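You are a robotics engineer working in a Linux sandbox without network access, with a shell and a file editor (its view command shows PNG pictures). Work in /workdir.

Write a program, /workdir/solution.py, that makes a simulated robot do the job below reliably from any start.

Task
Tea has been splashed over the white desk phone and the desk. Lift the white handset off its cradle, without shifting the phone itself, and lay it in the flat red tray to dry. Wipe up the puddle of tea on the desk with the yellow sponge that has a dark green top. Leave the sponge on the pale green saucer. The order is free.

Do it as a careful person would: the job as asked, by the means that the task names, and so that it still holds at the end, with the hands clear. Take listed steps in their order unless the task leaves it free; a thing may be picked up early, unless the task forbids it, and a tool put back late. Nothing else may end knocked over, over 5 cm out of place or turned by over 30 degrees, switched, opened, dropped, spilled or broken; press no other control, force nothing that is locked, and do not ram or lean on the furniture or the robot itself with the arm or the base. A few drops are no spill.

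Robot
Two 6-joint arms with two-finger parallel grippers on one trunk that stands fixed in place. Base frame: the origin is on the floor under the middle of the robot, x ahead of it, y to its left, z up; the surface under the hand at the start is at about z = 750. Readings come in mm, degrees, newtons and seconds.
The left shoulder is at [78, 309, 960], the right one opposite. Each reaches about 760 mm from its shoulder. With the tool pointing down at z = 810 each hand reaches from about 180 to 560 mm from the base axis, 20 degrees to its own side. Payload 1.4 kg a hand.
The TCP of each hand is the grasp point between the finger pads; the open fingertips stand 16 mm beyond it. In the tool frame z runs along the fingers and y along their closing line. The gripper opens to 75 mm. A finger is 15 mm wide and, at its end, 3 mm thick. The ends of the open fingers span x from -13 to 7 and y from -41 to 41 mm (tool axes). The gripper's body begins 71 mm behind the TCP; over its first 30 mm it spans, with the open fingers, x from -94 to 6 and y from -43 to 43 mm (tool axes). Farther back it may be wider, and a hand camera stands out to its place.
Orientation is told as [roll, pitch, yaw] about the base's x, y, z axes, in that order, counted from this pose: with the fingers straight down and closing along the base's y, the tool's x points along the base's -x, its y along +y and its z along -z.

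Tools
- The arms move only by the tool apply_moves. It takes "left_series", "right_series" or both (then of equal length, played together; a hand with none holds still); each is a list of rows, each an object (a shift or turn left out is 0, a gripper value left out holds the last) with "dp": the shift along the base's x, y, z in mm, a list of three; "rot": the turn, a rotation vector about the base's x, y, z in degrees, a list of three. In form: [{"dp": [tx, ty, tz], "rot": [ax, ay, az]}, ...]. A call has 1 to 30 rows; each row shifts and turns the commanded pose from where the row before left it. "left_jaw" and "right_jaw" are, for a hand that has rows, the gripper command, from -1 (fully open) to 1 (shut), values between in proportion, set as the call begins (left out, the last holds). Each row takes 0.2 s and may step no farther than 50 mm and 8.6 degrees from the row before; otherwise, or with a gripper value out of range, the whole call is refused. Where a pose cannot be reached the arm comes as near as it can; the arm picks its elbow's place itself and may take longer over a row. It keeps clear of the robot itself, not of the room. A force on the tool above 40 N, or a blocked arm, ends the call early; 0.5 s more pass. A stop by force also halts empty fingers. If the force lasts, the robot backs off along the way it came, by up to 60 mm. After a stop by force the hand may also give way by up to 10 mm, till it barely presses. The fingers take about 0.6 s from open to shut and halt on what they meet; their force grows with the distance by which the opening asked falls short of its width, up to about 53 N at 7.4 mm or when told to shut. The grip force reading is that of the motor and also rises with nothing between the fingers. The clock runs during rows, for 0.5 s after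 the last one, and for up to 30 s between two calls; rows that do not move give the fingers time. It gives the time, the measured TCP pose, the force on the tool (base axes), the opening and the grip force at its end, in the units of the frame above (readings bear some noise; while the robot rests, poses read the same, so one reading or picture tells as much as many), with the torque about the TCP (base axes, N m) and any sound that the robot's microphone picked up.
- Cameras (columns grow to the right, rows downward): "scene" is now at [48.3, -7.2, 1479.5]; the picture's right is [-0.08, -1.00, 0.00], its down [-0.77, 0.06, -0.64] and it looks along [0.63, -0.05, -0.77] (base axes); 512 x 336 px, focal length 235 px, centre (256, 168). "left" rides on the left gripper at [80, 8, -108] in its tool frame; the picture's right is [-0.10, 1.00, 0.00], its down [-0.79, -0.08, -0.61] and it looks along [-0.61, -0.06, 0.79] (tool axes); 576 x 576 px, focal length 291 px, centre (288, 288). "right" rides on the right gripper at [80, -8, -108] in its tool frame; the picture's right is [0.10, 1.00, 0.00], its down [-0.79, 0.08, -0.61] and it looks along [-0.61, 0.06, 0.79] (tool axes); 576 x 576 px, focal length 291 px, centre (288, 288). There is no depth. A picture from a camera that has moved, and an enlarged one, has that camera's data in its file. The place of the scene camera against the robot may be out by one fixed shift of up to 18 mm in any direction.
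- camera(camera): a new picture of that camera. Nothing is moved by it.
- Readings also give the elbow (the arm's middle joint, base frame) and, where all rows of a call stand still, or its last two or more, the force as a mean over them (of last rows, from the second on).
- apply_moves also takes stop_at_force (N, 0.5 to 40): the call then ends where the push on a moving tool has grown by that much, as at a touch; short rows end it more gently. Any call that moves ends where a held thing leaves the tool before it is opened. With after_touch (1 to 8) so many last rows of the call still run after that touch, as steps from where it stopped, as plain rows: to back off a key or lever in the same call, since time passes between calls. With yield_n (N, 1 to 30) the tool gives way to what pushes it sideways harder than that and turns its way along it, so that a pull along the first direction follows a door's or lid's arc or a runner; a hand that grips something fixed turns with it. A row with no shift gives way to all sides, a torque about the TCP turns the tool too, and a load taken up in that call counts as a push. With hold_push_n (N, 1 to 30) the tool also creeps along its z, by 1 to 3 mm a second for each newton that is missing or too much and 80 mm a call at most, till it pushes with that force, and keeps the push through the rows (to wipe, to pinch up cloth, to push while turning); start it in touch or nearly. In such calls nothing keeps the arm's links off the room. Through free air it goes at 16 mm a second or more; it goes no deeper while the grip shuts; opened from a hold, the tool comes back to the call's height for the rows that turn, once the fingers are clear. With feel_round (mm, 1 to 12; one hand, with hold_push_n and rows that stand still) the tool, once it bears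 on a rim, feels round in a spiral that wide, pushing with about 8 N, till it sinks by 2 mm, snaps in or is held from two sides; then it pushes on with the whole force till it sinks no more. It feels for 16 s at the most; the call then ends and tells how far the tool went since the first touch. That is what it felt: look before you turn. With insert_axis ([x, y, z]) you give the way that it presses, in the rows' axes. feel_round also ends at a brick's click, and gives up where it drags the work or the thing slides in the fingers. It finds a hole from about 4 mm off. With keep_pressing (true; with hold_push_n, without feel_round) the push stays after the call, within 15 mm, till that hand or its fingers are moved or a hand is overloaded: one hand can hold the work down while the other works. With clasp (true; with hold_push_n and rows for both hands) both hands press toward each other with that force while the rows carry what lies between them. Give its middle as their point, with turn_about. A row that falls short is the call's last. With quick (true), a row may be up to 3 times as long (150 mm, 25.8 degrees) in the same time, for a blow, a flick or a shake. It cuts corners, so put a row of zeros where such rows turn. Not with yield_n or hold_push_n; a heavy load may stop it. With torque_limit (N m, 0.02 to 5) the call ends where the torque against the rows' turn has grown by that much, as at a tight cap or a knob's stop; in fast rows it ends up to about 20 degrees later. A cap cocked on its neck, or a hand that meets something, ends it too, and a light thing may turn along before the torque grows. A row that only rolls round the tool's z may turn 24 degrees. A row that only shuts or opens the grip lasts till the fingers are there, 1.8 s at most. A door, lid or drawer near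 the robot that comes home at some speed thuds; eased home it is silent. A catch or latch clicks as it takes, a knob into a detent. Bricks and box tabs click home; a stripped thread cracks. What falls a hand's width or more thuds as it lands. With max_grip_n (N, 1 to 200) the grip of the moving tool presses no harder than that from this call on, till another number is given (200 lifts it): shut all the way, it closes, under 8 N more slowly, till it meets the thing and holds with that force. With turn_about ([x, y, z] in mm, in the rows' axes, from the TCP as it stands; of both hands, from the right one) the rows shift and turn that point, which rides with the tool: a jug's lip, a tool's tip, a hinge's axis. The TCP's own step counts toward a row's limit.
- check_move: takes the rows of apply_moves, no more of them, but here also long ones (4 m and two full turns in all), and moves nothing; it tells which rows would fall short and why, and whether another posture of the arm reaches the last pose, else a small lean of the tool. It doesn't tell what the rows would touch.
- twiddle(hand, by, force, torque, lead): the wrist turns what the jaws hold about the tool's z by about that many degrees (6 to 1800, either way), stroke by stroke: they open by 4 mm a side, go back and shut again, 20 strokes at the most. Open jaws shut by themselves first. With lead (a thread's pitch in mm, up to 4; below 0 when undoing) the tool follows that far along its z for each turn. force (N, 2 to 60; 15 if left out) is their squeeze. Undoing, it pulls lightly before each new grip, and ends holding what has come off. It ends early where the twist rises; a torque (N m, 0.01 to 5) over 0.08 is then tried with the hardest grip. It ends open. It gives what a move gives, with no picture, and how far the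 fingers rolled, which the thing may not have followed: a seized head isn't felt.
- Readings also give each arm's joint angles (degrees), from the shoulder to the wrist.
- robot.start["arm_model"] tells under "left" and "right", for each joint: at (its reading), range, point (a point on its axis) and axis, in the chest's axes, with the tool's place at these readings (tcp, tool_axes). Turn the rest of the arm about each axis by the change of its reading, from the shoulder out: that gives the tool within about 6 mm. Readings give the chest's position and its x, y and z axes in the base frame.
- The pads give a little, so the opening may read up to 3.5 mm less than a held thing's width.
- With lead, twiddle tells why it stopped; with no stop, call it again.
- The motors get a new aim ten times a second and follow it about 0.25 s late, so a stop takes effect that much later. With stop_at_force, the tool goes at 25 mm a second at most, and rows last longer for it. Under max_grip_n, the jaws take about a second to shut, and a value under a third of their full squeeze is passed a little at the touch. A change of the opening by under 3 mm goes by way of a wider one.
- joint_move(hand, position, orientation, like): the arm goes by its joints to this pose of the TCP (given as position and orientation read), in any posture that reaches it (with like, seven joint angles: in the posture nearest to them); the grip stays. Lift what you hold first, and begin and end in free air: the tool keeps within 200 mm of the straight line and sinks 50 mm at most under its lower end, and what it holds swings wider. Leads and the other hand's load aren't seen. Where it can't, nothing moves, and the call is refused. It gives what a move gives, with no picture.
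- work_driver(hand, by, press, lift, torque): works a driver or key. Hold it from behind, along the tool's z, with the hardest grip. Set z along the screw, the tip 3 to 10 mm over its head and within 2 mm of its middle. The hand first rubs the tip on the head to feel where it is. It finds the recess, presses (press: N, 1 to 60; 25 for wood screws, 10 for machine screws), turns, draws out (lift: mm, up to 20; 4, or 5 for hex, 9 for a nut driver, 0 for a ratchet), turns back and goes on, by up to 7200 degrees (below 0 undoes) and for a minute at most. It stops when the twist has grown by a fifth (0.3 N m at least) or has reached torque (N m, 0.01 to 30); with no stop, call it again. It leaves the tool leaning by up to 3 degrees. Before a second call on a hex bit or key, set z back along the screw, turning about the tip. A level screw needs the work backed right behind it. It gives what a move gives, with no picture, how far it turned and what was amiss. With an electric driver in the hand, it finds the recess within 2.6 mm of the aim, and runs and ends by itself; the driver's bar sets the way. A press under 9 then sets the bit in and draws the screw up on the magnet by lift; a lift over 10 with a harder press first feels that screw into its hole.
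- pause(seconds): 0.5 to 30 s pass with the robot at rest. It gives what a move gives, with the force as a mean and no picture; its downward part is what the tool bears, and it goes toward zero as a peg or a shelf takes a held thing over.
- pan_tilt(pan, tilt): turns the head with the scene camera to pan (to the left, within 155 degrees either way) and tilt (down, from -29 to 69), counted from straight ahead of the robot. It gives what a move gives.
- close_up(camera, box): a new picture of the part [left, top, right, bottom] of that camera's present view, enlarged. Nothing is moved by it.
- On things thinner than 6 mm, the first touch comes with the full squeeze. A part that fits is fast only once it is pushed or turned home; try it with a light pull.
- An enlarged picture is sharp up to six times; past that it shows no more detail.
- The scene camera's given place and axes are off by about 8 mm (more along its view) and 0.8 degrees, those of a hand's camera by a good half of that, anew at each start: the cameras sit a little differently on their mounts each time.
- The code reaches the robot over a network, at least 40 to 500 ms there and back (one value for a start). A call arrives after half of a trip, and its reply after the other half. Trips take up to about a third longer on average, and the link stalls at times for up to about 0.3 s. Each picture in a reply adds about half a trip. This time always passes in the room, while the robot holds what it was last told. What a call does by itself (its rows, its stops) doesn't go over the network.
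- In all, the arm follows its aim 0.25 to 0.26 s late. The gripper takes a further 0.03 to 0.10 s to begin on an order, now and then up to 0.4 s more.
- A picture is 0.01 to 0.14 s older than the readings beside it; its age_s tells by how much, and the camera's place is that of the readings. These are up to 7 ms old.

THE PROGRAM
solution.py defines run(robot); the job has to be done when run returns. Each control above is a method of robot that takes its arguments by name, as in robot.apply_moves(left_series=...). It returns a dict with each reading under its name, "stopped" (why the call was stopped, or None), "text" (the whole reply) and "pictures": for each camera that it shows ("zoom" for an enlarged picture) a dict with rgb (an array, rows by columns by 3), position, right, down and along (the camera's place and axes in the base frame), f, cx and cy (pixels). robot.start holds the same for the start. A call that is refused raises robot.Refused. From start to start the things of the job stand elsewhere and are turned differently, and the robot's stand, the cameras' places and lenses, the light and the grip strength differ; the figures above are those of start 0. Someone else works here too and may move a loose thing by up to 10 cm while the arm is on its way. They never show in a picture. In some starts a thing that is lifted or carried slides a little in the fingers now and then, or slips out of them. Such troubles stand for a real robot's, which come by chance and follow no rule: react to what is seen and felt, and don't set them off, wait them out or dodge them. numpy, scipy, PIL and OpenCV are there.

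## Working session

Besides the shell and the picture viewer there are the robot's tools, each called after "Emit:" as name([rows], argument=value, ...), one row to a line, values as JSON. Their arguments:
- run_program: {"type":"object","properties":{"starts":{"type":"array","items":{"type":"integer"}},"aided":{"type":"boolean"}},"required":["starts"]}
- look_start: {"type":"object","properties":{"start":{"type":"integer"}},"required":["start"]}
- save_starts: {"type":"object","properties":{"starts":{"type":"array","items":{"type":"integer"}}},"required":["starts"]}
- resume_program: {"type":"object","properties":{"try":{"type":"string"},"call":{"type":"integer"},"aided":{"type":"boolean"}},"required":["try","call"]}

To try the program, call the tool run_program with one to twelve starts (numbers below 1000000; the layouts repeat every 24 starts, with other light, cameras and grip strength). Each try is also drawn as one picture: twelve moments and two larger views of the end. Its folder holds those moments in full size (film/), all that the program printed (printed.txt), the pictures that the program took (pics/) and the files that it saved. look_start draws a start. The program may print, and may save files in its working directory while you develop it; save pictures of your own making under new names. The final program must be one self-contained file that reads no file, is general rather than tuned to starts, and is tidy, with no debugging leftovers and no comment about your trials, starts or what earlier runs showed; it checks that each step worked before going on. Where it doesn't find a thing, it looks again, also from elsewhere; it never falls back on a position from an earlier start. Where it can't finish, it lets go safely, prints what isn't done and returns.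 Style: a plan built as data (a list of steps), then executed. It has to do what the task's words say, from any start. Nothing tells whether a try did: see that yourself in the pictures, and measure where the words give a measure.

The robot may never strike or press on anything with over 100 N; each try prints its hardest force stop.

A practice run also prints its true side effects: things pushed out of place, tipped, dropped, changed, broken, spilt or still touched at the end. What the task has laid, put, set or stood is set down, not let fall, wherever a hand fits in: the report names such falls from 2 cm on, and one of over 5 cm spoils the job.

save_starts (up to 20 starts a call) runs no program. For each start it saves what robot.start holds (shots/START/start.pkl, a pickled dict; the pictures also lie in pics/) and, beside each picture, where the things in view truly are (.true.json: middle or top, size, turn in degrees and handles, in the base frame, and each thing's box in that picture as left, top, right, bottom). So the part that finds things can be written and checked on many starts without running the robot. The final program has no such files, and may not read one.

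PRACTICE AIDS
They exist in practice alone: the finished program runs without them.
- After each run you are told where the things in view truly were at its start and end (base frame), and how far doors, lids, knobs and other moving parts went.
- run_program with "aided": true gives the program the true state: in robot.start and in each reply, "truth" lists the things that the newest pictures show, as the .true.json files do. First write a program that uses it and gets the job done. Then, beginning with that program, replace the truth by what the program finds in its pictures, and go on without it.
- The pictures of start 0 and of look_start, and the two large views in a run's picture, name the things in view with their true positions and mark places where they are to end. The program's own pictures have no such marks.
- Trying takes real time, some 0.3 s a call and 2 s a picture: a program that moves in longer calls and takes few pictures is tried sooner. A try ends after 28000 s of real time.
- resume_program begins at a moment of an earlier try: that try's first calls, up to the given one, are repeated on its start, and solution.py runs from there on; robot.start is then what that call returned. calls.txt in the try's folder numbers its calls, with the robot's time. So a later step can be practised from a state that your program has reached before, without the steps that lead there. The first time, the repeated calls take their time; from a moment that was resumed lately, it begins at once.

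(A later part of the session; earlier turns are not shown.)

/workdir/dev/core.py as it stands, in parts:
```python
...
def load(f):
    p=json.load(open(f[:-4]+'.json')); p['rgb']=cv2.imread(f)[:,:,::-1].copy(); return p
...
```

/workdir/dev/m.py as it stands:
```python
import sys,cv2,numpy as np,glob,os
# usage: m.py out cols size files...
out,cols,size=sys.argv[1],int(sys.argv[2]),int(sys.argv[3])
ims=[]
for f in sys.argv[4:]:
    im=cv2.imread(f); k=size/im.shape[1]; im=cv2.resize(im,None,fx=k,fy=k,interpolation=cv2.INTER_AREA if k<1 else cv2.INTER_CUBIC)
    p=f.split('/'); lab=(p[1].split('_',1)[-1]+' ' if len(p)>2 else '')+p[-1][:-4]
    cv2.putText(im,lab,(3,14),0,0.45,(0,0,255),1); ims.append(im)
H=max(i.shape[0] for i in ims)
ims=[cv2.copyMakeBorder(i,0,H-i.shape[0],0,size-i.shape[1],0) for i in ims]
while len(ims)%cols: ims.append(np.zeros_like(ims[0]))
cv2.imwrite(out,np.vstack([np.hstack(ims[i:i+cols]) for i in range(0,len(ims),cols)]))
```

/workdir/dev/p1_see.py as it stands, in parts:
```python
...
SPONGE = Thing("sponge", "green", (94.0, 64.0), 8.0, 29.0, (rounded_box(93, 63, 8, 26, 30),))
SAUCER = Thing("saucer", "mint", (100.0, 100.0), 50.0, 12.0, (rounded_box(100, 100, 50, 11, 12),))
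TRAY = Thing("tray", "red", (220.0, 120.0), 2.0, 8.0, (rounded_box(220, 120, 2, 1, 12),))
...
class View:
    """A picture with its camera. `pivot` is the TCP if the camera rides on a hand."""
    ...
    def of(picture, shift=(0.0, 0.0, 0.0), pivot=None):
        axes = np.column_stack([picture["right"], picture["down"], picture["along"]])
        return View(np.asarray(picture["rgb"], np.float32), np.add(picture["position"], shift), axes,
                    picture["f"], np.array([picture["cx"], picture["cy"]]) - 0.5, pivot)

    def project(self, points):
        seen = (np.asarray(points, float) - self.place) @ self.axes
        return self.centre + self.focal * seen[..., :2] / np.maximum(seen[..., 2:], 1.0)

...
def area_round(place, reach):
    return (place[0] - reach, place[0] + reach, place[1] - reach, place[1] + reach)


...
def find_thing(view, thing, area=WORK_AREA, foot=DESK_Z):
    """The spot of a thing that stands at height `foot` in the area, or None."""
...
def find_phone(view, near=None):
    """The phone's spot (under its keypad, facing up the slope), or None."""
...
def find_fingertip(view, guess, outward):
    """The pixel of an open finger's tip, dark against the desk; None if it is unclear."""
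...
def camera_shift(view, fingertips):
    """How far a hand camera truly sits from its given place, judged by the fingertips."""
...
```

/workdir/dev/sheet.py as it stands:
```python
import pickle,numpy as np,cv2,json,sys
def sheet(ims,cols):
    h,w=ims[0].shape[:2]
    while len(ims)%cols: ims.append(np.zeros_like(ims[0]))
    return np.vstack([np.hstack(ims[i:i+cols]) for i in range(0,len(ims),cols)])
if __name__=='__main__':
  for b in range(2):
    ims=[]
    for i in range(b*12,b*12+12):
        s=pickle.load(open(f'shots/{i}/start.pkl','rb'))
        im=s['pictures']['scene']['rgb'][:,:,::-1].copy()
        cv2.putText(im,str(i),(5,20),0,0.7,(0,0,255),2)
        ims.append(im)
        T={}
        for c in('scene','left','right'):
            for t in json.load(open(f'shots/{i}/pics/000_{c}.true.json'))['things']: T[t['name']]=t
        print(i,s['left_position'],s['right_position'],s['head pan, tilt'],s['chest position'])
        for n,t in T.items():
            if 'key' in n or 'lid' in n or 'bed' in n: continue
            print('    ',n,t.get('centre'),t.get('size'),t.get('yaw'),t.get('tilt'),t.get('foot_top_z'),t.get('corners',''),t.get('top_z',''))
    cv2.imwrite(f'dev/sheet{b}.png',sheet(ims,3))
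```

Emit:
run_program(starts=[1,2,3,5,7,12,15,16], aided=true)

```text
start 1: the program ran to its end; ended at 38 s after 24 calls; force stops 0; side effects: sponge was laid on the spill, not wiped over it; picture: runs/006_start1/film.png
truly, at the start (base frame, mm): cordless phone handset middle [569.0, 175.0, 811.0], turned -87.0 degrees; void card tray bed top [600.0, -170.0, 754.0], turned -90.0 degrees; sponge middle [466.0, -146.0, 766.0]; saucer middle [409.0, -453.0, 756.0], turned -31.0 degrees; white printer scanner lid middle [570.0, 508.0, 921.0], turned to -0.0 degrees (shut 0.0, open 80.0); white printer middle [568.0, 528.0, 841.0], turned -178.0 degrees; void card tray middle [600.0, -170.0, 756.0], turned -90.0 degrees; desk phone hash key middle [518.0, 55.0, 784.0], slid to -0.0 (shut 0.0, open 2.0); white printer cord middle [689.0, 308.0, 762.0]; desk phone nine key middle [537.0, 56.0, 788.0], slid to -0.0 (shut 0.0, open 2.0); desk phone zero key middle [517.0, 76.0, 783.0], slid to -0.0 (shut 0.0, open 2.0); desk phone six key middle [556.0, 57.0, 792.0], slid to -0.0 (shut 0.0, open 2.0); desk phone eight key middle [536.0, 77.0, 788.0], slid to -0.0 (shut 0.0, open 2.0); desk phone three key middle [575.0, 59.0, 797.0], slid to -0.0 (shut 0.0, open 2.0); desk phone star key middle [516.0, 97.0, 783.0], slid to -0.0 (shut 0.0, open 2.0); desk phone five key middle [555.0, 78.0, 792.0], slid to -0.0 (shut 0.0, open 2.0)
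truly, at the end (base frame, mm): cordless phone handset middle [569.0, 175.0, 811.0], turned -87.0 degrees; void card tray bed top [600.0, -170.0, 754.0], turned -90.0 degrees; sponge middle [466.0, -146.0, 766.0]; saucer middle [409.0, -453.0, 756.0], turned -31.0 degrees; void card tray middle [600.0, -170.0, 756.0], turned -90.0 degrees; desk phone three key middle [575.0, 59.0, 797.0], slid to -0.0 (shut 0.0, open 2.0); desk phone six key middle [556.0, 57.0, 792.0], slid to -0.0 (shut 0.0, open 2.0); desk phone nine key middle [537.0, 56.0, 788.0], slid to -0.0 (shut 0.0, open 2.0); desk phone hash key middle [518.0, 55.0, 784.0], slid to -0.0 (shut 0.0, open 2.0); sales monitor signal lead middle [809.0, -297.0, 810.0]; desk phone two key middle [574.0, 80.0, 796.0], slid to -0.0 (shut 0.0, open 2.0); desk phone five key middle [555.0, 78.0, 792.0], slid to -0.0 (shut 0.0, open 2.0); desk phone eight key middle [536.0, 77.0, 788.0], slid to -0.0 (shut 0.0, open 2.0); desk phone zero key middle [517.0, 76.0, 783.0], slid to -0.0 (shut 0.0, open 2.0); desk phone one key middle [572.0, 101.0, 796.0], slid to -0.0 (shut 0.0, open 2.0); desk phone four key middle [553.0, 99.0, 791.0], slid to -0.0 (shut 0.0, open 2.0)
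truly, parts that move: white printer scanner lid turns from 0 (shut) to 80 (open) degrees: -0 at the start, -0 to -0 on the way, -0 at the end; desk phone hash key slides from 0 (shut) to 2 (open) mm: -0 at the start, -0 to -0 on the way, -0 at the end; desk phone nine key slides from 0 (shut) to 2 (open) mm: -0 at the start, -0 to -0 on the way, -0 at the end; desk phone zero key slides from 0 (shut) to 2 (open) mm: -0 at the start, -0 to -0 on the way, -0 at the end; desk phone six key slides from 0 (shut) to 2 (open) mm: -0 at the start, -0 to -0 on the way, -0 at the end; desk phone eight key slides from 0 (shut) to 2 (open) mm: -0 at the start, -0 to -0 on the way, -0 at the end; desk phone three key slides from 0 (shut) to 2 (open) mm: -0 at the start, -0 to -0 on the way, -0 at the end; desk phone star key slides from 0 (shut) to 2 (open) mm: -0 at the start, -0 to -0 on the way, -0 at the end

start 2: the program ran to its end; ended at 28 s after 24 calls; force stops 0; side effects: sponge was laid on the spill, not wiped over it; picture: runs/006_start2/film.png
truly, at the start (base frame, mm): cordless phone handset middle [569.0, 275.0, 811.0], turned -87.0 degrees; void card tray bed top [600.0, -70.0, 754.0], turned -90.0 degrees; sponge middle [388.0, -154.0, 766.0]; saucer middle [393.0, -300.0, 756.0], turned 56.0 degrees; white printer scanner lid middle [570.0, 608.0, 921.0], turned to -0.0 degrees (shut 0.0, open 80.0); white printer middle [568.0, 628.0, 841.0], turned -178.0 degrees; void card tray middle [600.0, -70.0, 756.0], turned -90.0 degrees; desk phone star key middle [516.0, 197.0, 783.0], slid to -0.0 (shut 0.0, open 2.0); desk phone seven key middle [535.0, 198.0, 787.0], slid to -0.0 (shut 0.0, open 2.0); desk phone hash key middle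 [518.0, 155.0, 784.0], slid to -0.0 (shut 0.0, open 2.0); desk phone four key middle [553.0, 199.0, 791.0], slid to -0.0 (shut 0.0, open 2.0); white printer cord middle [689.0, 408.0, 762.0]; desk phone zero key middle [517.0, 176.0, 783.0], slid to -0.0 (shut 0.0, open 2.0); desk phone nine key middle [537.0, 156.0, 788.0], slid to -0.0 (shut 0.0, open 2.0); desk phone one key middle [572.0, 201.0, 796.0], slid to -0.0 (shut 0.0, open 2.0); desk phone eight key middle [536.0, 177.0, 788.0], slid to -0.0 (shut 0.0, open 2.0)
truly, at the end (base frame, mm): cordless phone handset middle [569.0, 275.0, 811.0], turned -87.0 degrees; void card tray bed top [600.0, -70.0, 754.0], turned -90.0 degrees; sponge middle [388.0, -154.0, 766.0]; saucer middle [393.0, -300.0, 756.0], turned 56.0 degrees; void card tray middle [600.0, -70.0, 756.0], turned -90.0 degrees; desk phone three key middle [575.0, 159.0, 797.0], slid to -0.0 (shut 0.0, open 2.0); desk phone six key middle [556.0, 157.0, 792.0], slid to -0.0 (shut 0.0, open 2.0); desk phone nine key middle [537.0, 156.0, 788.0], slid to -0.0 (shut 0.0, open 2.0); sales monitor signal lead middle [809.0, -197.0, 810.0]; desk phone hash key middle [518.0, 155.0, 784.0], slid to -0.0 (shut 0.0, open 2.0); desk phone two key middle [574.0, 180.0, 796.0], slid to -0.0 (shut 0.0, open 2.0); desk phone five key middle [555.0, 178.0, 792.0], slid to -0.0 (shut 0.0, open 2.0); desk phone eight key middle [536.0, 177.0, 788.0], slid to -0.0 (shut 0.0, open 2.0); desk phone zero key middle [517.0, 176.0, 783.0], slid to -0.0 (shut 0.0, open 2.0); desk phone one key middle [572.0, 201.0, 796.0], slid to -0.0 (shut 0.0, open 2.0); desk phone four key middle [553.0, 199.0, 791.0], slid to -0.0 (shut 0.0, open 2.0)
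truly, parts that move: white printer scanner lid turns from 0 (shut) to 80 (open) degrees: -0 at the start, -0 to -0 on the way, -0 at the end; desk phone star key slides from 0 (shut) to 2 (open) mm: -0 at the start, -0 to -0 on the way, -0 at the end; desk phone seven key slides from 0 (shut) to 2 (open) mm: -0 at the start, -0 to -0 on the way, -0 at the end; desk phone hash key slides from 0 (shut) to 2 (open) mm: -0 at the start, -0 to -0 on the way, -0 at the end; desk phone four key slides from 0 (shut) to 2 (open) mm: -0 at the start, -0 to -0 on the way, -0 at the end; desk phone zero key slides from 0 (shut) to 2 (open) mm: -0 at the start, -0 to -0 on the way, -0 at the end; desk phone nine key slides from 0 (shut) to 2 (open) mm: -0 at the start, -0 to -0 on the way, -0 at the end; desk phone one key slides from 0 (shut) to 2 (open) mm: -0 at the start, -0 to -0 on the way, -0 at the end

start 3: the program ran to its end; ended at 30 s after 24 calls; force stops 0; side effects: sponge was laid on the spill, not wiped over it; picture: runs/006_start3/film.png
truly, at the start (base frame, mm): cordless phone handset middle [569.0, 225.0, 811.0], turned -87.0 degrees; void card tray bed top [600.0, -120.0, 754.0], turned -90.0 degrees; sponge middle [341.0, -88.0, 766.0]; saucer middle [324.0, -397.0, 756.0], turned -134.0 degrees; white printer scanner lid middle [570.0, 558.0, 921.0], turned to -0.0 degrees (shut 0.0, open 80.0); white printer middle [568.0, 578.0, 841.0], turned -178.0 degrees; void card tray middle [600.0, -120.0, 756.0], turned -90.0 degrees; desk phone hash key middle [518.0, 105.0, 784.0], slid to -0.0 (shut 0.0, open 2.0); desk phone nine key middle [537.0, 106.0, 788.0], slid to -0.0 (shut 0.0, open 2.0); desk phone zero key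 middle [517.0, 126.0, 783.0], slid to -0.0 (shut 0.0, open 2.0); desk phone six key middle [556.0, 107.0, 792.0], slid to -0.0 (shut 0.0, open 2.0); desk phone eight key middle [536.0, 127.0, 788.0], slid to -0.0 (shut 0.0, open 2.0); desk phone star key middle [516.0, 147.0, 783.0], slid to -0.0 (shut 0.0, open 2.0); desk phone seven key middle [535.0, 148.0, 787.0], slid to -0.0 (shut 0.0, open 2.0); desk phone four key middle [553.0, 149.0, 791.0], slid to -0.0 (shut 0.0, open 2.0)
truly, at the end (base frame, mm): cordless phone handset middle [569.0, 225.0, 811.0], turned -87.0 degrees; void card tray bed top [600.0, -120.0, 754.0], turned -90.0 degrees; sponge middle [341.0, -88.0, 766.0]; saucer middle [324.0, -397.0, 756.0], turned -134.0 degrees; void card tray middle [600.0, -120.0, 756.0], turned -90.0 degrees; desk phone three key middle [575.0, 109.0, 797.0], slid to -0.0 (shut 0.0, open 2.0); desk phone six key middle [556.0, 107.0, 792.0], slid to -0.0 (shut 0.0, open 2.0); desk phone nine key middle [537.0, 106.0, 788.0], slid to -0.0 (shut 0.0, open 2.0); desk phone hash key middle [518.0, 105.0, 784.0], slid to -0.0 (shut 0.0, open 2.0); sales monitor signal lead middle [809.0, -247.0, 810.0]; desk phone two key middle [574.0, 130.0, 796.0], slid to -0.0 (shut 0.0, open 2.0); desk phone five key middle [555.0, 128.0, 792.0], slid to -0.0 (shut 0.0, open 2.0); desk phone eight key middle [536.0, 127.0, 788.0], slid to -0.0 (shut 0.0, open 2.0); desk phone zero key middle [517.0, 126.0, 783.0], slid to -0.0 (shut 0.0, open 2.0); desk phone one key middle [572.0, 151.0, 796.0], slid to -0.0 (shut 0.0, open 2.0); desk phone four key middle [553.0, 149.0, 791.0], slid to -0.0 (shut 0.0, open 2.0)
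truly, parts that move: white printer scanner lid turns from 0 (shut) to 80 (open) degrees: -0 at the start, -0 to -0 on the way, -0 at the end; desk phone hash key slides from 0 (shut) to 2 (open) mm: -0 at the start, -0 to -0 on the way, -0 at the end; desk phone nine key slides from 0 (shut) to 2 (open) mm: -0 at the start, -0 to -0 on the way, -0 at the end; desk phone zero key slides from 0 (shut) to 2 (open) mm: -0 at the start, -0 to -0 on the way, -0 at the end; desk phone six key slides from 0 (shut) to 2 (open) mm: -0 at the start, -0 to -0 on the way, -0 at the end; desk phone eight key slides from 0 (shut) to 2 (open) mm: -0 at the start, -0 to -0 on the way, -0 at the end; desk phone star key slides from 0 (shut) to 2 (open) mm: -0 at the start, -0 to -0 on the way, -0 at the end; desk phone seven key slides from 0 (shut) to 2 (open) mm: -0 at the start, -0 to -0 on the way, -0 at the end

start 5: the program ran to its end; ended at 29 s after 24 calls; force stops 0; side effects: sponge was laid on the spill, not wiped over it; picture: runs/006_start5/film.png
truly, at the start (base frame, mm): cordless phone handset middle [519.0, 175.0, 811.0], turned -87.0 degrees; void card tray bed top [550.0, -170.0, 754.0], turned -90.0 degrees; sponge middle [290.0, -131.0, 766.0]; saucer middle [456.0, -403.0, 756.0], turned -20.0 degrees; white printer scanner lid middle [520.0, 508.0, 921.0], turned to -0.0 degrees (shut 0.0, open 80.0); void card tray middle [550.0, -170.0, 756.0], turned -90.0 degrees; white printer middle [518.0, 528.0, 841.0], turned -178.0 degrees; desk phone hash key middle [468.0, 55.0, 784.0], slid to -0.0 (shut 0.0, open 2.0); desk phone nine key middle [487.0, 56.0, 788.0], slid to -0.0 (shut 0.0, open 2.0); desk phone six key middle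 [506.0, 58.0, 792.0], slid to -0.0 (shut 0.0, open 2.0); desk phone three key middle [525.0, 59.0, 797.0], slid to -0.0 (shut 0.0, open 2.0); desk phone zero key middle [467.0, 76.0, 783.0], slid to -0.0 (shut 0.0, open 2.0); desk phone eight key middle [486.0, 77.0, 788.0], slid to -0.0 (shut 0.0, open 2.0); desk phone five key middle [505.0, 78.0, 792.0], slid to -0.0 (shut 0.0, open 2.0); desk phone two key middle [524.0, 80.0, 796.0], slid to -0.0 (shut 0.0, open 2.0); desk phone star key middle [466.0, 97.0, 783.0], slid to -0.0 (shut 0.0, open 2.0)
truly, at the end (base frame, mm): cordless phone handset middle [519.0, 175.0, 811.0], turned -87.0 degrees; void card tray bed top [550.0, -170.0, 754.0], turned -90.0 degrees; sponge middle [290.0, -131.0, 766.0]; saucer middle [456.0, -403.0, 756.0], turned -20.0 degrees; void card tray middle [550.0, -170.0, 756.0], turned -90.0 degrees; desk phone three key middle [525.0, 59.0, 797.0], slid to -0.0 (shut 0.0, open 2.0); desk phone six key middle [506.0, 58.0, 792.0], slid to -0.0 (shut 0.0, open 2.0); desk phone nine key middle [487.0, 56.0, 788.0], slid to -0.0 (shut 0.0, open 2.0); desk phone hash key middle [468.0, 55.0, 784.0], slid to -0.0 (shut 0.0, open 2.0); sales monitor signal lead middle [759.0, -297.0, 810.0]; desk phone two key middle [524.0, 80.0, 796.0], slid to -0.0 (shut 0.0, open 2.0); desk phone five key middle [505.0, 78.0, 792.0], slid to -0.0 (shut 0.0, open 2.0); desk phone eight key middle [486.0, 77.0, 788.0], slid to -0.0 (shut 0.0, open 2.0); desk phone zero key middle [467.0, 76.0, 783.0], slid to -0.0 (shut 0.0, open 2.0); desk phone one key middle [522.0, 101.0, 796.0], slid to -0.0 (shut 0.0, open 2.0); desk phone four key middle [503.0, 99.0, 791.0], slid to -0.0 (shut 0.0, open 2.0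)
truly, parts that move: white printer scanner lid turns from 0 (shut) to 80 (open) degrees: -0 at the start, -0 to -0 on the way, -0 at the end; desk phone hash key slides from 0 (shut) to 2 (open) mm: -0 at the start, -0 to -0 on the way, -0 at the end; desk phone nine key slides from 0 (shut) to 2 (open) mm: -0 at the start, -0 to -0 on the way, -0 at the end; desk phone six key slides from 0 (shut) to 2 (open) mm: -0 at the start, -0 to -0 on the way, -0 at the end; desk phone three key slides from 0 (shut) to 2 (open) mm: -0 at the start, -0 to -0 on the way, -0 at the end; desk phone zero key slides from 0 (shut) to 2 (open) mm: -0 at the start, -0 to -0 on the way, -0 at the end; desk phone eight key slides from 0 (shut) to 2 (open) mm: -0 at the start, -0 to -0 on the way, -0 at the end; desk phone five key slides from 0 (shut) to 2 (open) mm: -0 at the start, -0 to -0 on the way, -0 at the end

start 7: the program ran to its end; ended at 27 s after 24 calls; force stops 0; side effects: sponge was laid on the spill, not wiped over it; picture: runs/006_start7/film.png
truly, at the start (base frame, mm): cordless phone handset middle [569.0, 225.0, 811.0], turned -87.0 degrees; void card tray bed top [600.0, -120.0, 754.0], turned -90.0 degrees; sponge middle [438.0, -157.0, 766.0]; saucer middle [399.0, -330.0, 756.0], turned 68.0 degrees; white printer scanner lid middle [570.0, 558.0, 921.0], turned to -0.0 degrees (shut 0.0, open 80.0); white printer middle [568.0, 578.0, 841.0], turned -178.0 degrees; void card tray middle [600.0, -120.0, 756.0], turned -90.0 degrees; white printer cord middle [689.0, 358.0, 762.0]; desk phone star key middle [516.0, 147.0, 783.0], slid to -0.0 (shut 0.0, open 2.0); desk phone seven key middle [535.0, 148.0, 787.0], slid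 to -0.0 (shut 0.0, open 2.0); desk phone four key middle [553.0, 149.0, 791.0], slid to -0.0 (shut 0.0, open 2.0); desk phone hash key middle [518.0, 105.0, 784.0], slid to -0.0 (shut 0.0, open 2.0); desk phone one key middle [572.0, 151.0, 796.0], slid to -0.0 (shut 0.0, open 2.0); desk phone zero key middle [517.0, 126.0, 783.0], slid to -0.0 (shut 0.0, open 2.0); desk phone eight key middle [536.0, 127.0, 788.0], slid to -0.0 (shut 0.0, open 2.0); desk phone nine key middle [537.0, 106.0, 788.0], slid to -0.0 (shut 0.0, open 2.0)
truly, at the end (base frame, mm): cordless phone handset middle [569.0, 225.0, 811.0], turned -87.0 degrees; void card tray bed top [600.0, -120.0, 754.0], turned -90.0 degrees; sponge middle [438.0, -157.0, 766.0]; saucer middle [399.0, -330.0, 756.0], turned 68.0 degrees; void card tray middle [600.0, -120.0, 756.0], turned -90.0 degrees; desk phone three key middle [575.0, 109.0, 797.0], slid to -0.0 (shut 0.0, open 2.0); desk phone six key middle [556.0, 107.0, 792.0], slid to -0.0 (shut 0.0, open 2.0); desk phone nine key middle [537.0, 106.0, 788.0], slid to -0.0 (shut 0.0, open 2.0); desk phone hash key middle [518.0, 105.0, 784.0], slid to -0.0 (shut 0.0, open 2.0); sales monitor signal lead middle [809.0, -247.0, 810.0]; desk phone two key middle [574.0, 130.0, 796.0], slid to -0.0 (shut 0.0, open 2.0); desk phone five key middle [555.0, 128.0, 792.0], slid to -0.0 (shut 0.0, open 2.0); desk phone eight key middle [536.0, 127.0, 788.0], slid to -0.0 (shut 0.0, open 2.0); desk phone zero key middle [517.0, 126.0, 783.0], slid to -0.0 (shut 0.0, open 2.0); desk phone one key middle [572.0, 151.0, 796.0], slid to -0.0 (shut 0.0, open 2.0); desk phone four key middle [553.0, 149.0, 791.0], slid to -0.0 (shut 0.0, open 2.0)
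truly, parts that move: white printer scanner lid turns from 0 (shut) to 80 (open) degrees: -0 at the start, -0 to -0 on the way, -0 at the end; desk phone star key slides from 0 (shut) to 2 (open) mm: -0 at the start, -0 to -0 on the way, -0 at the end; desk phone seven key slides from 0 (shut) to 2 (open) mm: -0 at the start, -0 to -0 on the way, -0 at the end; desk phone four key slides from 0 (shut) to 2 (open) mm: -0 at the start, -0 to -0 on the way, -0 at the end; desk phone hash key slides from 0 (shut) to 2 (open) mm: -0 at the start, -0 to -0 on the way, -0 at the end; desk phone one key slides from 0 (shut) to 2 (open) mm: -0 at the start, -0 to -0 on the way, -0 at the end; desk phone zero key slides from 0 (shut) to 2 (open) mm: -0 at the start, -0 to -0 on the way, -0 at the end; desk phone eight key slides from 0 (shut) to 2 (open) mm: -0 at the start, -0 to -0 on the way, -0 at the end

start 12: the program ran to its end; ended at 33 s after 24 calls; force stops 0; side effects: sponge was laid on the spill, not wiped over it; picture: runs/006_start12/film.png
truly, at the start (base frame, mm): cordless phone handset middle [519.0, 275.0, 811.0], turned -87.0 degrees; void card tray bed top [550.0, -70.0, 754.0], turned -90.0 degrees; sponge middle [245.0, -89.0, 766.0]; saucer middle [359.0, -281.0, 756.0], turned -59.0 degrees; white printer scanner lid middle [520.0, 608.0, 921.0], turned to -0.0 degrees (shut 0.0, open 80.0); white printer middle [518.0, 628.0, 841.0], turned -178.0 degrees; white printer cord middle [639.0, 408.0, 762.0]; desk phone star key middle [466.0, 197.0, 783.0], slid to -0.0 (shut 0.0, open 2.0); desk phone seven key middle [485.0, 198.0, 787.0], slid to -0.0 (shut 0.0, open 2.0); desk phone four key middle [503.0, 199.0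, 791.0], slid to -0.0 (shut 0.0, open 2.0); void card tray middle [550.0, -70.0, 756.0], turned -90.0 degrees; desk phone one key middle [522.0, 201.0, 796.0], slid to -0.0 (shut 0.0, open 2.0); desk phone zero key middle [467.0, 176.0, 783.0], slid to -0.0 (shut 0.0, open 2.0); desk phone eight key middle [486.0, 177.0, 788.0], slid to -0.0 (shut 0.0, open 2.0); desk phone middle [528.0, 210.0, 787.0], turned -87.0 degrees; desk phone five key middle [505.0, 178.0, 792.0], slid to -0.0 (shut 0.0, open 2.0)
truly, at the end (base frame, mm): cordless phone handset middle [519.0, 275.0, 811.0], turned -87.0 degrees; void card tray bed top [550.0, -70.0, 754.0], turned -90.0 degrees; sponge middle [245.0, -89.0, 766.0]; saucer middle [359.0, -281.0, 756.0], turned -59.0 degrees; void card tray middle [550.0, -70.0, 756.0], turned -90.0 degrees; desk phone three key middle [525.0, 159.0, 797.0], slid to -0.0 (shut 0.0, open 2.0); desk phone six key middle [506.0, 158.0, 792.0], slid to -0.0 (shut 0.0, open 2.0); desk phone nine key middle [487.0, 156.0, 788.0], slid to -0.0 (shut 0.0, open 2.0); sales monitor signal lead middle [759.0, -197.0, 810.0]; desk phone hash key middle [468.0, 155.0, 784.0], slid to -0.0 (shut 0.0, open 2.0); desk phone two key middle [524.0, 180.0, 796.0], slid to -0.0 (shut 0.0, open 2.0); desk phone five key middle [505.0, 178.0, 792.0], slid to -0.0 (shut 0.0, open 2.0); desk phone eight key middle [486.0, 177.0, 788.0], slid to -0.0 (shut 0.0, open 2.0); desk phone zero key middle [467.0, 176.0, 783.0], slid to -0.0 (shut 0.0, open 2.0); desk phone one key middle [522.0, 201.0, 796.0], slid to -0.0 (shut 0.0, open 2.0); desk phone four key middle [503.0, 199.0, 791.0], slid to -0.0 (shut 0.0, open 2.0)
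truly, parts that move: white printer scanner lid turns from 0 (shut) to 80 (open) degrees: -0 at the start, -0 to -0 on the way, -0 at the end; desk phone star key slides from 0 (shut) to 2 (open) mm: -0 at the start, -0 to -0 on the way, -0 at the end; desk phone seven key slides from 0 (shut) to 2 (open) mm: -0 at the start, -0 to -0 on the way, -0 at the end; desk phone four key slides from 0 (shut) to 2 (open) mm: -0 at the start, -0 to -0 on the way, -0 at the end; desk phone one key slides from 0 (shut) to 2 (open) mm: -0 at the start, -0 to -0 on the way, -0 at the end; desk phone zero key slides from 0 (shut) to 2 (open) mm: -0 at the start, -0 to -0 on the way, -0 at the end; desk phone eight key slides from 0 (shut) to 2 (open) mm: -0 at the start, -0 to -0 on the way, -0 at the end; desk phone five key slides from 0 (shut) to 2 (open) mm: -0 at the start, -0 to -0 on the way, -0 at the end

start 15: the program ran to its end; ended at 27 s after 24 calls; force stops 0; side effects: sponge was laid on the spill, not wiped over it; picture: runs/006_start15/film.png
truly, at the start (base frame, mm): cordless phone handset middle [569.0, 175.0, 811.0], turned -87.0 degrees; void card tray bed top [600.0, -170.0, 754.0], turned -90.0 degrees; sponge middle [451.0, -135.0, 766.0]; saucer middle [522.0, -385.0, 756.0], turned 23.0 degrees; white printer scanner lid middle [570.0, 508.0, 921.0], turned to -0.0 degrees (shut 0.0, open 80.0); white printer middle [568.0, 528.0, 841.0], turned -178.0 degrees; void card tray middle [600.0, -170.0, 756.0], turned -90.0 degrees; desk phone hash key middle [518.0, 55.0, 784.0], slid to -0.0 (shut 0.0, open 2.0); desk phone nine key middle [537.0, 56.0, 788.0], slid to -0.0 (shut 0.0, open 2.0); white printer cord middle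 [689.0, 308.0, 762.0]; desk phone zero key middle [517.0, 76.0, 783.0], slid to -0.0 (shut 0.0, open 2.0); desk phone six key middle [556.0, 57.0, 792.0], slid to -0.0 (shut 0.0, open 2.0); desk phone eight key middle [536.0, 77.0, 788.0], slid to -0.0 (shut 0.0, open 2.0); desk phone three key middle [575.0, 59.0, 797.0], slid to -0.0 (shut 0.0, open 2.0); desk phone five key middle [555.0, 78.0, 792.0], slid to -0.0 (shut 0.0, open 2.0); desk phone star key middle [516.0, 97.0, 783.0], slid to -0.0 (shut 0.0, open 2.0)
truly, at the end (base frame, mm): cordless phone handset middle [569.0, 175.0, 811.0], turned -87.0 degrees; void card tray bed top [600.0, -170.0, 754.0], turned -90.0 degrees; sponge middle [451.0, -135.0, 766.0]; saucer middle [522.0, -385.0, 756.0], turned 23.0 degrees; void card tray middle [600.0, -170.0, 756.0], turned -90.0 degrees; desk phone three key middle [575.0, 59.0, 797.0], slid to -0.0 (shut 0.0, open 2.0); desk phone six key middle [556.0, 57.0, 792.0], slid to -0.0 (shut 0.0, open 2.0); desk phone nine key middle [537.0, 56.0, 788.0], slid to -0.0 (shut 0.0, open 2.0); desk phone hash key middle [518.0, 55.0, 784.0], slid to -0.0 (shut 0.0, open 2.0); sales monitor signal lead middle [809.0, -297.0, 810.0]; desk phone two key middle [574.0, 80.0, 796.0], slid to -0.0 (shut 0.0, open 2.0); desk phone five key middle [555.0, 78.0, 792.0], slid to -0.0 (shut 0.0, open 2.0); desk phone eight key middle [536.0, 77.0, 788.0], slid to -0.0 (shut 0.0, open 2.0); desk phone zero key middle [517.0, 76.0, 783.0], slid to -0.0 (shut 0.0, open 2.0); desk phone one key middle [572.0, 101.0, 796.0], slid to -0.0 (shut 0.0, open 2.0); desk phone four key middle [553.0, 99.0, 791.0], slid to -0.0 (shut 0.0, open 2.0)
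truly, parts that move: white printer scanner lid turns from 0 (shut) to 80 (open) degrees: -0 at the start, -0 to -0 on the way, -0 at the end; desk phone hash key slides from 0 (shut) to 2 (open) mm: -0 at the start, -0 to -0 on the way, -0 at the end; desk phone nine key slides from 0 (shut) to 2 (open) mm: -0 at the start, -0 to -0 on the way, -0 at the end; desk phone zero key slides from 0 (shut) to 2 (open) mm: -0 at the start, -0 to -0 on the way, -0 at the end; desk phone six key slides from 0 (shut) to 2 (open) mm: -0 at the start, -0 to -0 on the way, -0 at the end; desk phone eight key slides from 0 (shut) to 2 (open) mm: -0 at the start, -0 to -0 on the way, -0 at the end; desk phone three key slides from 0 (shut) to 2 (open) mm: -0 at the start, -0 to -0 on the way, -0 at the end; desk phone five key slides from 0 (shut) to 2 (open) mm: -0 at the start, -0 to -0 on the way, -0 at the end

start 16: the program ran to its end; ended at 31 s after 24 calls; force stops 0; side effects: sponge was laid on the spill, not wiped over it; picture: runs/006_start16/film.png
truly, at the start (base frame, mm): cordless phone handset middle [569.0, 275.0, 811.0], turned -87.0 degrees; void card tray bed top [600.0, -70.0, 754.0], turned -90.0 degrees; sponge middle [341.0, -163.0, 766.0]; saucer middle [529.0, -276.0, 756.0], turned 36.0 degrees; white printer scanner lid middle [570.0, 608.0, 921.0], turned to -0.0 degrees (shut 0.0, open 80.0); white printer middle [568.0, 628.0, 841.0], turned -178.0 degrees; void card tray middle [600.0, -70.0, 756.0], turned -90.0 degrees; desk phone star key middle [516.0, 197.0, 783.0], slid to -0.0 (shut 0.0, open 2.0); desk phone seven key middle [535.0, 198.0, 787.0], slid to -0.0 (shut 0.0, open 2.0); desk phone four key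 middle [553.0, 199.0, 791.0], slid to -0.0 (shut 0.0, open 2.0); desk phone zero key middle [517.0, 176.0, 783.0], slid to -0.0 (shut 0.0, open 2.0); white printer cord middle [689.0, 408.0, 762.0]; desk phone hash key middle [518.0, 155.0, 784.0], slid to -0.0 (shut 0.0, open 2.0); desk phone one key middle [572.0, 201.0, 796.0], slid to -0.0 (shut 0.0, open 2.0); desk phone eight key middle [536.0, 177.0, 788.0], slid to -0.0 (shut 0.0, open 2.0); desk phone nine key middle [537.0, 156.0, 788.0], slid to -0.0 (shut 0.0, open 2.0)
truly, at the end (base frame, mm): cordless phone handset middle [569.0, 275.0, 811.0], turned -87.0 degrees; void card tray bed top [600.0, -70.0, 754.0], turned -90.0 degrees; sponge middle [341.0, -163.0, 766.0]; saucer middle [529.0, -276.0, 756.0], turned 36.0 degrees; void card tray middle [600.0, -70.0, 756.0], turned -90.0 degrees; desk phone three key middle [575.0, 159.0, 797.0], slid to -0.0 (shut 0.0, open 2.0); desk phone six key middle [556.0, 157.0, 792.0], slid to -0.0 (shut 0.0, open 2.0); desk phone nine key middle [537.0, 156.0, 788.0], slid to -0.0 (shut 0.0, open 2.0); desk phone hash key middle [518.0, 155.0, 784.0], slid to -0.0 (shut 0.0, open 2.0); sales monitor signal lead middle [809.0, -197.0, 810.0]; desk phone two key middle [574.0, 180.0, 796.0], slid to -0.0 (shut 0.0, open 2.0); desk phone five key middle [555.0, 178.0, 792.0], slid to -0.0 (shut 0.0, open 2.0); desk phone eight key middle [536.0, 177.0, 788.0], slid to -0.0 (shut 0.0, open 2.0); desk phone zero key middle [517.0, 176.0, 783.0], slid to -0.0 (shut 0.0, open 2.0); desk phone one key middle [572.0, 201.0, 796.0], slid to -0.0 (shut 0.0, open 2.0); desk phone four key middle [553.0, 199.0, 791.0], slid to -0.0 (shut 0.0, open 2.0)
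truly, parts that move: white printer scanner lid turns from 0 (shut) to 80 (open) degrees: -0 at the start, -0 to -0 on the way, -0 at the end; desk phone star key slides from 0 (shut) to 2 (open) mm: -0 at the start, -0 to -0 on the way, -0 at the end; desk phone seven key slides from 0 (shut) to 2 (open) mm: -0 at the start, -0 to -0 on the way, -0 at the end; desk phone four key slides from 0 (shut) to 2 (open) mm: -0 at the start, -0 to -0 on the way, -0 at the end; desk phone zero key slides from 0 (shut) to 2 (open) mm: -0 at the start, -0 to -0 on the way, -0 at the end; desk phone hash key slides from 0 (shut) to 2 (open) mm: -0 at the start, -0 to -0 on the way, -0 at the end; desk phone one key slides from 0 (shut) to 2 (open) mm: -0 at the start, -0 to -0 on the way, -0 at the end; desk phone eight key slides from 0 (shut) to 2 (open) mm: -0 at the start, -0 to -0 on the way, -0 at the end
```

```bash
cd /workdir; cat > dev/t1.py <<'E'
import sys,pickle,glob,time; sys.path.insert(0,'dev')
from p1_see import *
np.set_printoptions(precision=1,suppress=True,linewidth=170)
TIPS=np.array([[4.5,-39.3,16],[4.5,39.3,16]])
R0=np.diag([-1.,1,-1])
def pose(r,h): return np.array(r[h+'_position']), Rotation.from_euler('xyz',r[h+'_orientation'],degrees=True).as_matrix()@R0
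def truth(T):
    S=T['sponge']; co=np.array(S['corners']); e=co[1]-co[0]; e2=co[2]-co[1]; e=e if np.hypot(*e[:2])>np.hypot(*e2[:2]) else e2
    H=np.array(T['cordless phone handset']['centre'])
    return {'sponge':(S['centre'],np.degrees(np.arctan2(e[1],e[0]))),'saucer':(T['saucer']['centre'],0),'tray':(T['void card tray']['centre'],90),'phone':(H+[-23.7,-97.2,0],3)}
def err(s,t):
    if s is None: return 'NONE'
    return str(np.r_[s.place-np.r_[t[0][:2],750],(s.yaw-t[1]+90)%180-90])
if __name__=='__main__':
  for d in sorted(glob.glob('runs/006_*')):
    T,log=pickle.load(open(d+'/log.pkl','rb')); tr=truth(T); L={n:(p,r) for n,p,r in log}
    v=View.of(L['all'][0]); t=time.time()
    S={th.name:find_thing(v,th) for th in(SPONGE,SAUCER,TRAY)}; S['phone']=find_phone(v)
    print(d,'scene',*[k+err(S[k],tr[k]) for k in S],round(S['phone'].yaw) if S['phone'] else '',round(time.time()-t,1))
    sh={'left':[],'right':[]}
    for n,h in (('lcal','left'),('phone1','left'),('phone2','left'),('sponge1','right'),('sponge2','right'),('saucer','right'),('tray','right')):
        p,r=L[n]; pos,R=pose(r,h); s=camera_shift(View.of(p,pivot=pos),pos+TIPS@R.T)
        if s is not None: sh[h].append(R.T@s)
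    print('   mounts',np.array(sh['left']).std(0),len(sh['left']),np.array(sh['right']).std(0),len(sh['right']))
    out=[]
    for n,h,k in (('phone1','left','phone'),('phone2','left','phone'),('sponge1','right','sponge'),('sponge2','right','sponge'),('saucer','right','saucer'),('tray','right','tray')):
        p,r=L[n]; pos,R=pose(r,h); v=View.of(p,R@np.median(sh[h],0),pos)
        s=find_phone(v,S['phone']) if k=='phone' else find_thing(v,{'sponge':SPONGE,'saucer':SAUCER,'tray':TRAY}[k],area_round(tr[k][0],200))
        out.append(n+err(s,tr[k]))
    print('   ',*out)
E
python3 dev/t1.py
```

```text
runs/006_start1 scene sponge[-12.7  11.3   0.   -0.3] saucer[-19.2   9.8   0.    5.8] tray[-12.9  11.2   0.   -0.8] phone[-8.3 14.8  0.  -0.1] 3 4.2Traceback (most recent call last):
  File "/workdir/dev/t1.py", line 22, in <module>
    p,r=L[n]; pos,R=pose(r,h); s=camera_shift(View.of(p,pivot=pos),pos+TIPS@R.T)
                    ~~~~^^^^^
  File "/workdir/dev/t1.py", line 6, in pose
    def pose(r,h): return np.array(r[h+'_position']), Rotation.from_euler('xyz',r[h+'_orientation'],degrees=True).as_matrix()@R0
                                   ~^^^^^^^^^^^^^^^
KeyError: 'left_position'
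```

```bash
cd /workdir; python3 - <<'E'
s=open('dev/t1.py').read()
s=s.replace("def truth(T):",'''def _mount(h):
    Ms=[];ts=[]
    for i in range(24):
        s=pickle.load(open(f'/workdir/shots/{i}/start.pkl','rb')); p=s['pictures'][h]; pos,R=pose(s,h)
        Ms.append(R.T@np.c_[p['right'],p['down'],p['along']]); ts.append(R.T@(p['position']-pos))
    return Rotation.from_matrix(Ms).mean().as_matrix(),np.mean(ts,0)
MOUNT={h:_mount(h) for h in('left','right')}
def cpose(p,h):
    R=np.c_[p['right'],p['down'],p['along']]@MOUNT[h][0].T; return np.array(p['position'])-R@MOUNT[h][1],R
def truth(T):''').replace("pos,R=pose(r,h);","pos,R=cpose(p,h);")
open('dev/t1.py','w').write(s)
E
python3 dev/t1.py; python3 -c "
import pickle;T,l=pickle.load(open('runs/006_start1/log.pkl','rb'));print(l[3][2].keys())"
```

```text
runs/006_start1 scene sponge[-12.7  11.3   0.   -0.3] saucer[-19.2   9.8   0.    5.8] tray[-12.9  11.2   0.   -0.8] phone[-8.3 14.8  0.  -0.1] 3 4.5
   mounts nan 0 [0. 0. 0.] 2
dict_keys(['stopped', 'taken', 'truth'])
numpy/_core/_methods.py:222: RuntimeWarning: Degrees of freedom <= 0 for slice
  ret = _var(a, axis=axis, dtype=dtype, out=out, ddof=ddof,
numpy/_core/_methods.py:180: RuntimeWarning: invalid value encountered in divide
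  arrmean = um.true_divide(arrmean, div, out=arrmean,
numpy/_core/_methods.py:214: RuntimeWarning: invalid value encountered in scalar divide
  ret = ret.dtype.type(ret / rcount)
numpy/_core/fromnumeric.py:3860: RuntimeWarning: Mean of empty slice.
  return _methods._mean(a, axis=axis, dtype=dtype,
numpy/_core/_methods.py:144: RuntimeWarning: invalid value encountered in scalar divide
  ret = ret.dtype.type(ret / rcount)
Traceback (most recent call last):
  File "/workdir/dev/t1.py", line 36, in <module>
    p,r=L[n]; pos,R=cpose(p,h); v=View.of(p,R@np.median(sh[h],0),pos)
                                            ~^~~~~~~~~~~~~~~~~~~
ValueError: matmul: Input operand 1 does not have enough dimensions (has 0, gufunc core with signature (n?,k),(k,m?)->(n?,m?) requires 1)
```

```bash
cd /workdir; cat > dev/t2.py <<'E'
import sys; sys.path.insert(0,'dev')
from t1 import *
T,log=pickle.load(open('runs/006_start1/log.pkl','rb')); L={n:(p,r) for n,p,r in log}
for n,h in (('lcal','left'),('phone1','left'),('sponge1','right'),('sponge2','right')):
    p,r=L[n]; pos,R=cpose(p,h); v=View.of(p,pivot=pos); g=v.project(pos+TIPS@R.T)
    print(n,pos,g.ravel(),[find_fingertip(v,a,o) for a,o in zip(g,(-1,1))],camera_shift(v,pos+TIPS@R.T))
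E
python3 dev/t2.py; P=runs/006_start1/pics; python3 dev/m.py dev/a.png 4 400 $(ls $P/*.png | tail -n +4)
```

```text
lcal [326.6 175.2 951.2] [208.8 262.5 367.3 249.2] [None, array([365.9, 235.9])] None
phone1 [535.5 174.7 923.9] [208.8 262.5 367.3 249.2] [array([197.9, 250.4]), None] None
sponge1 [ 465.9 -147.2  897.4] [208.4 249.3 366.5 262.5] [None, array([368.6, 262.4])] None
sponge2 [ 464.9 -146.   818.8] [208.5 249.3 366.5 262.5] [array([210.3, 248.9]), array([368.6, 261.9])] [0.9 0.4 0.2]
```

View /workdir/dev/a.png

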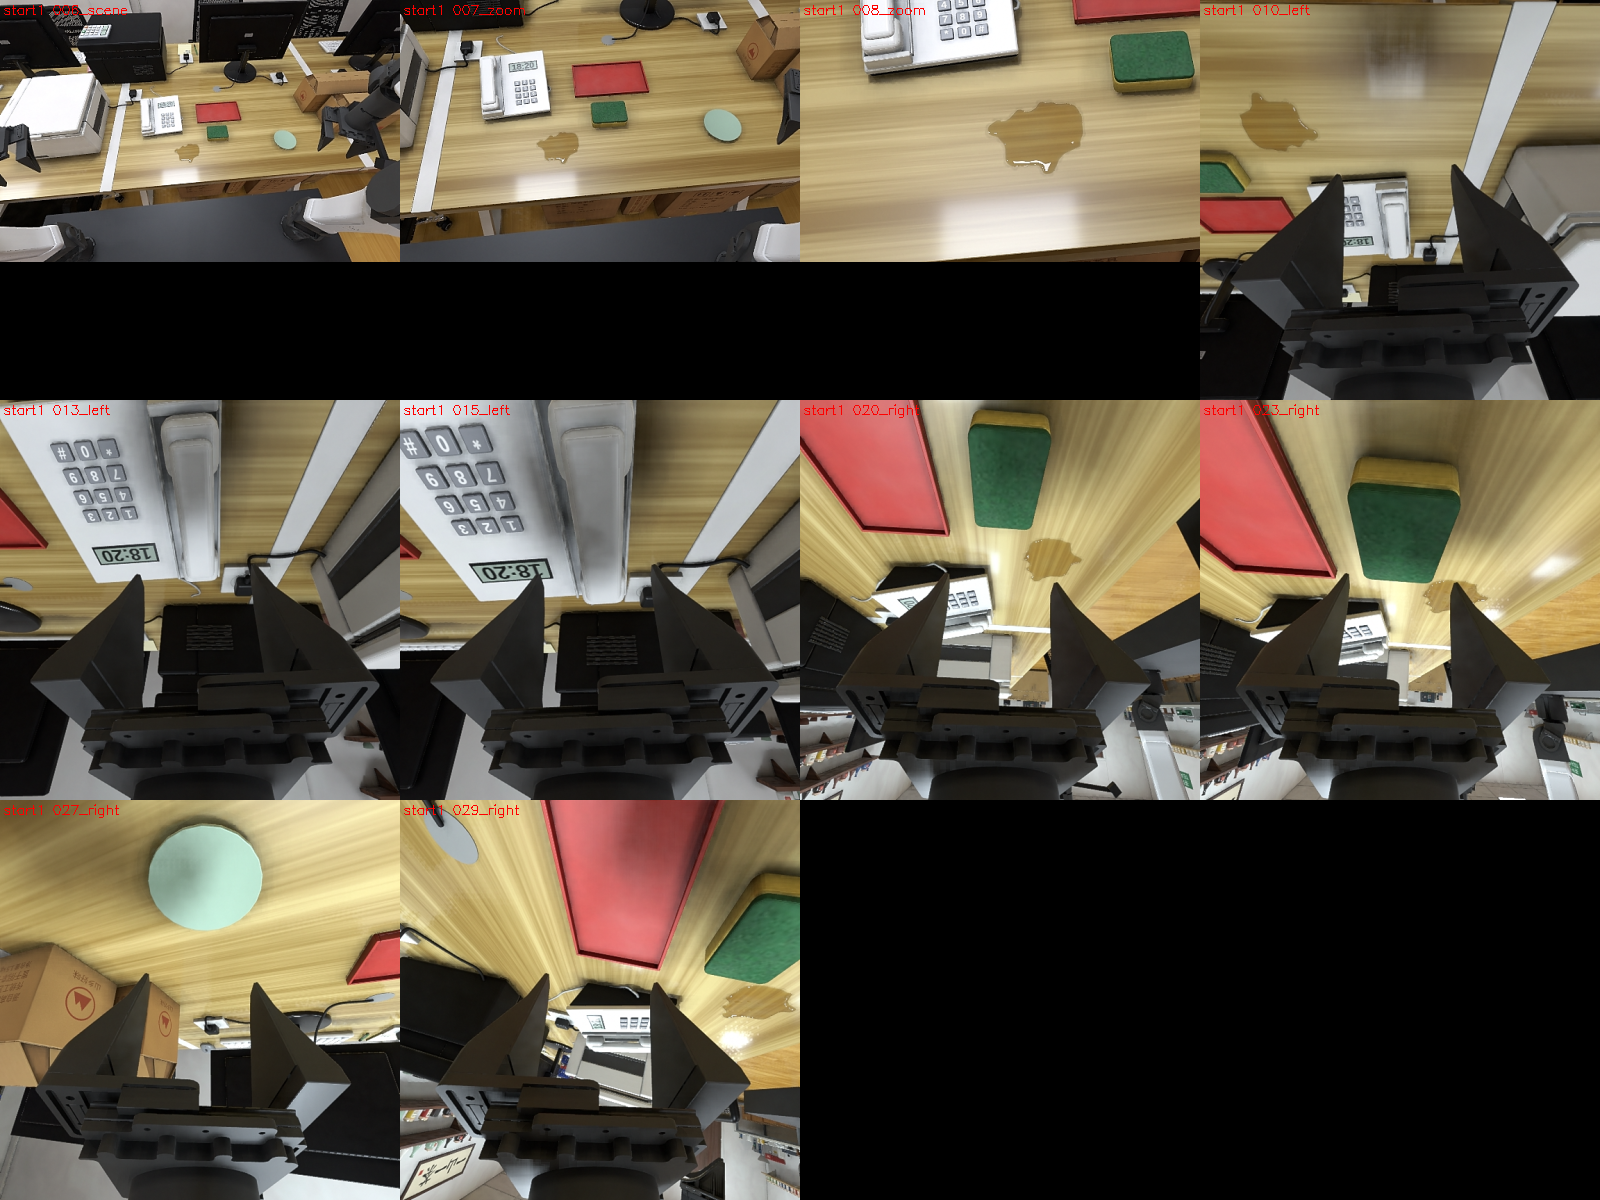

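```bash
cd /workdir; python3 - <<'E'
s=open('dev/t1.py').read()
a=s.index("    sh={'left'"); b=s.index("    out=[]")
s=s[:a]+'''    sh={}
    for h,ns in(('left',('lcal','phone1','phone2')),('right',('sponge1','sponge2','saucer'))):
        p=dict(L[ns[0]][0]); p['rgb']=np.max([L[n][0]['rgb'] for n in ns],0); pos,R=cpose(p,h); s=camera_shift(View.of(p,pivot=pos),pos+TIPS@R.T)
        sh[h]=[R.T@s]
    print('   mounts',sh)
'''+s[b:]
open('dev/t1.py','w').write(s)
E
python3 dev/t1.py 2>&1 | sed 's/array//g'
```

```text
runs/006_start1 scene sponge[-12.7  11.3   0.   -0.3] saucer[-19.2   9.8   0.    5.8] tray[-12.9  11.2   0.   -0.8] phone[-8.3 14.8  0.  -0.1] 3 3.5
   mounts {'left': [([-9.2,  2. ,  3.4])], 'right': [([-0.3, -1. ,  0. ])]}
    phone1[ 1.1  7.1 -4.  -3. ] phone2[-0.6  4.7 -3.6 -2.9] sponge1[1.2 0.7 3.1 2.4] sponge2[ 2.1 -1.1  0.6  2.1] saucer[-0.1 -0.4 -1.6 -6.5] tray[ 1.2  5.2 -4.   1.7]
runs/006_start12 scene sponge[ 3.  -0.   0.   0.8] saucer[ 4.7 -1.3  0.  -1.2] tray[6.1 1.4 0.  0.5] phone[3.1 3.3 0.  1.2] 4 4.4
Traceback (most recent call last):
  File "/workdir/dev/t1.py", line 32, in <module>
    sh[h]=[R.T@s]
           ~~~^~
ValueError: matmul: Input operand 1 does not have enough dimensions (has 0, gufunc core with signature (n?,k),(k,m?)->(n?,m?) requires 1)
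```

```bash
cd /workdir; cat > dev/t2.py <<'E'
import sys; sys.path.insert(0,'dev')
from t1 import *
ims=[]
for d in sorted(glob.glob('runs/006_*')):
  T,log=pickle.load(open(d+'/log.pkl','rb')); L={n:(p,r) for n,p,r in log}
  for h,ns in(('left',('lcal','phone1','phone2')),('right',('sponge1','sponge2','saucer'))):
    p=dict(L[ns[0]][0]); p['rgb']=np.max([L[n][0]['rgb'] for n in ns],0); pos,R=cpose(p,h); v=View.of(p,pivot=pos); g=v.project(pos+TIPS@R.T)
    print(d,h,g.ravel(),[find_fingertip(v,a,o) for a,o in zip(g,(-1,1))],camera_shift(v,pos+TIPS@R.T))
    ims.append(p['rgb'][210:330,150:430,::-1])
from sheet import sheet
cv2.imwrite('dev/a.png',sheet(ims,4))
E
python3 dev/t2.py | sed 's/array//g'
```

```text
runs/006_start1 left [208.8 262.5 367.3 249.2] [([197.9, 250.4]), ([365.9, 235.9])] [ 9.6  2.5 -1.8]
runs/006_start1 right [208.4 249.3 366.5 262.5] [([210.3, 248.9]), ([368.5, 262.1])] [1.  0.3 0.1]
runs/006_start12 left [208.8 262.5 367.2 249.2] [([217.7, 254.9]), ([374.6, 239.1])] [ 1.8 -4.2  4.3]
runs/006_start12 right [208.4 249.3 366.5 262.5] [([206.1, 246.4]), None] None
runs/006_start15 left [208.8 262.5 367.2 249.2] [([202.3, 258.9]), ([356.9, 246.1])] [-0.9  4.2  3.9]
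runs/006_start15 right [208.4 249.3 366.5 262.6] [([201.8, 245.6]), ([361.4, 259.1])] [-0.7  3.3  0.7]
runs/006_start16 left [208.8 262.5 367.3 249.2] [([219.4, 267.4]), ([380.5, 253.6])] [-0.5 -5.7 -3.2]
runs/006_start16 right [208.4 249.3 366.5 262.5] [([217.1, 249.9]), ([374.2, 262.6])] [ 2.8 -3.   0.4]
runs/006_start2 left [208.8 262.6 367.3 249.2] [([210.9, 254.9]), ([368. , 241.9])] [ 1.6 -0.8  3.8]
runs/006_start2 right [208.4 249.3 366.5 262.6] [([201.6, 262.4]), ([362.9, 276.1])] [ 1.3  2.  -7.3]
runs/006_start3 left [208.8 262.6 367.3 249.2] [([211.4, 255.1]), ([371.3, 241.1])] [ 3.3 -1.8  1.9]
runs/006_start3 right [208.4 249.3 366.4 262.5] [([209.6, 249.9]), ([370.6, 262.4])] [ 2.   1.6 -1.5]
runs/006_start5 left [208.8 262.5 367.3 249.2] [([214.9, 260.4]), ([365.1, 246.9])] [-4.4 -1.   6.7]
runs/006_start5 right [208.4 249.3 366.5 262.5] [([216.7, 241.4]), ([379.3, 255.9])] [ 6.8 -2.7  0.8]
runs/006_start7 left [208.8 262.5 367.3 249.2] [([210.5, 252.9]), ([376.1, 237.6])] [ 7.3 -2.8 -1. ]
runs/006_start7 right [208.4 249.3 366.5 262.5] [([212.4, 255.4]), ([361.6, 266.6])] [-8.3 -1.8  2.5]
```

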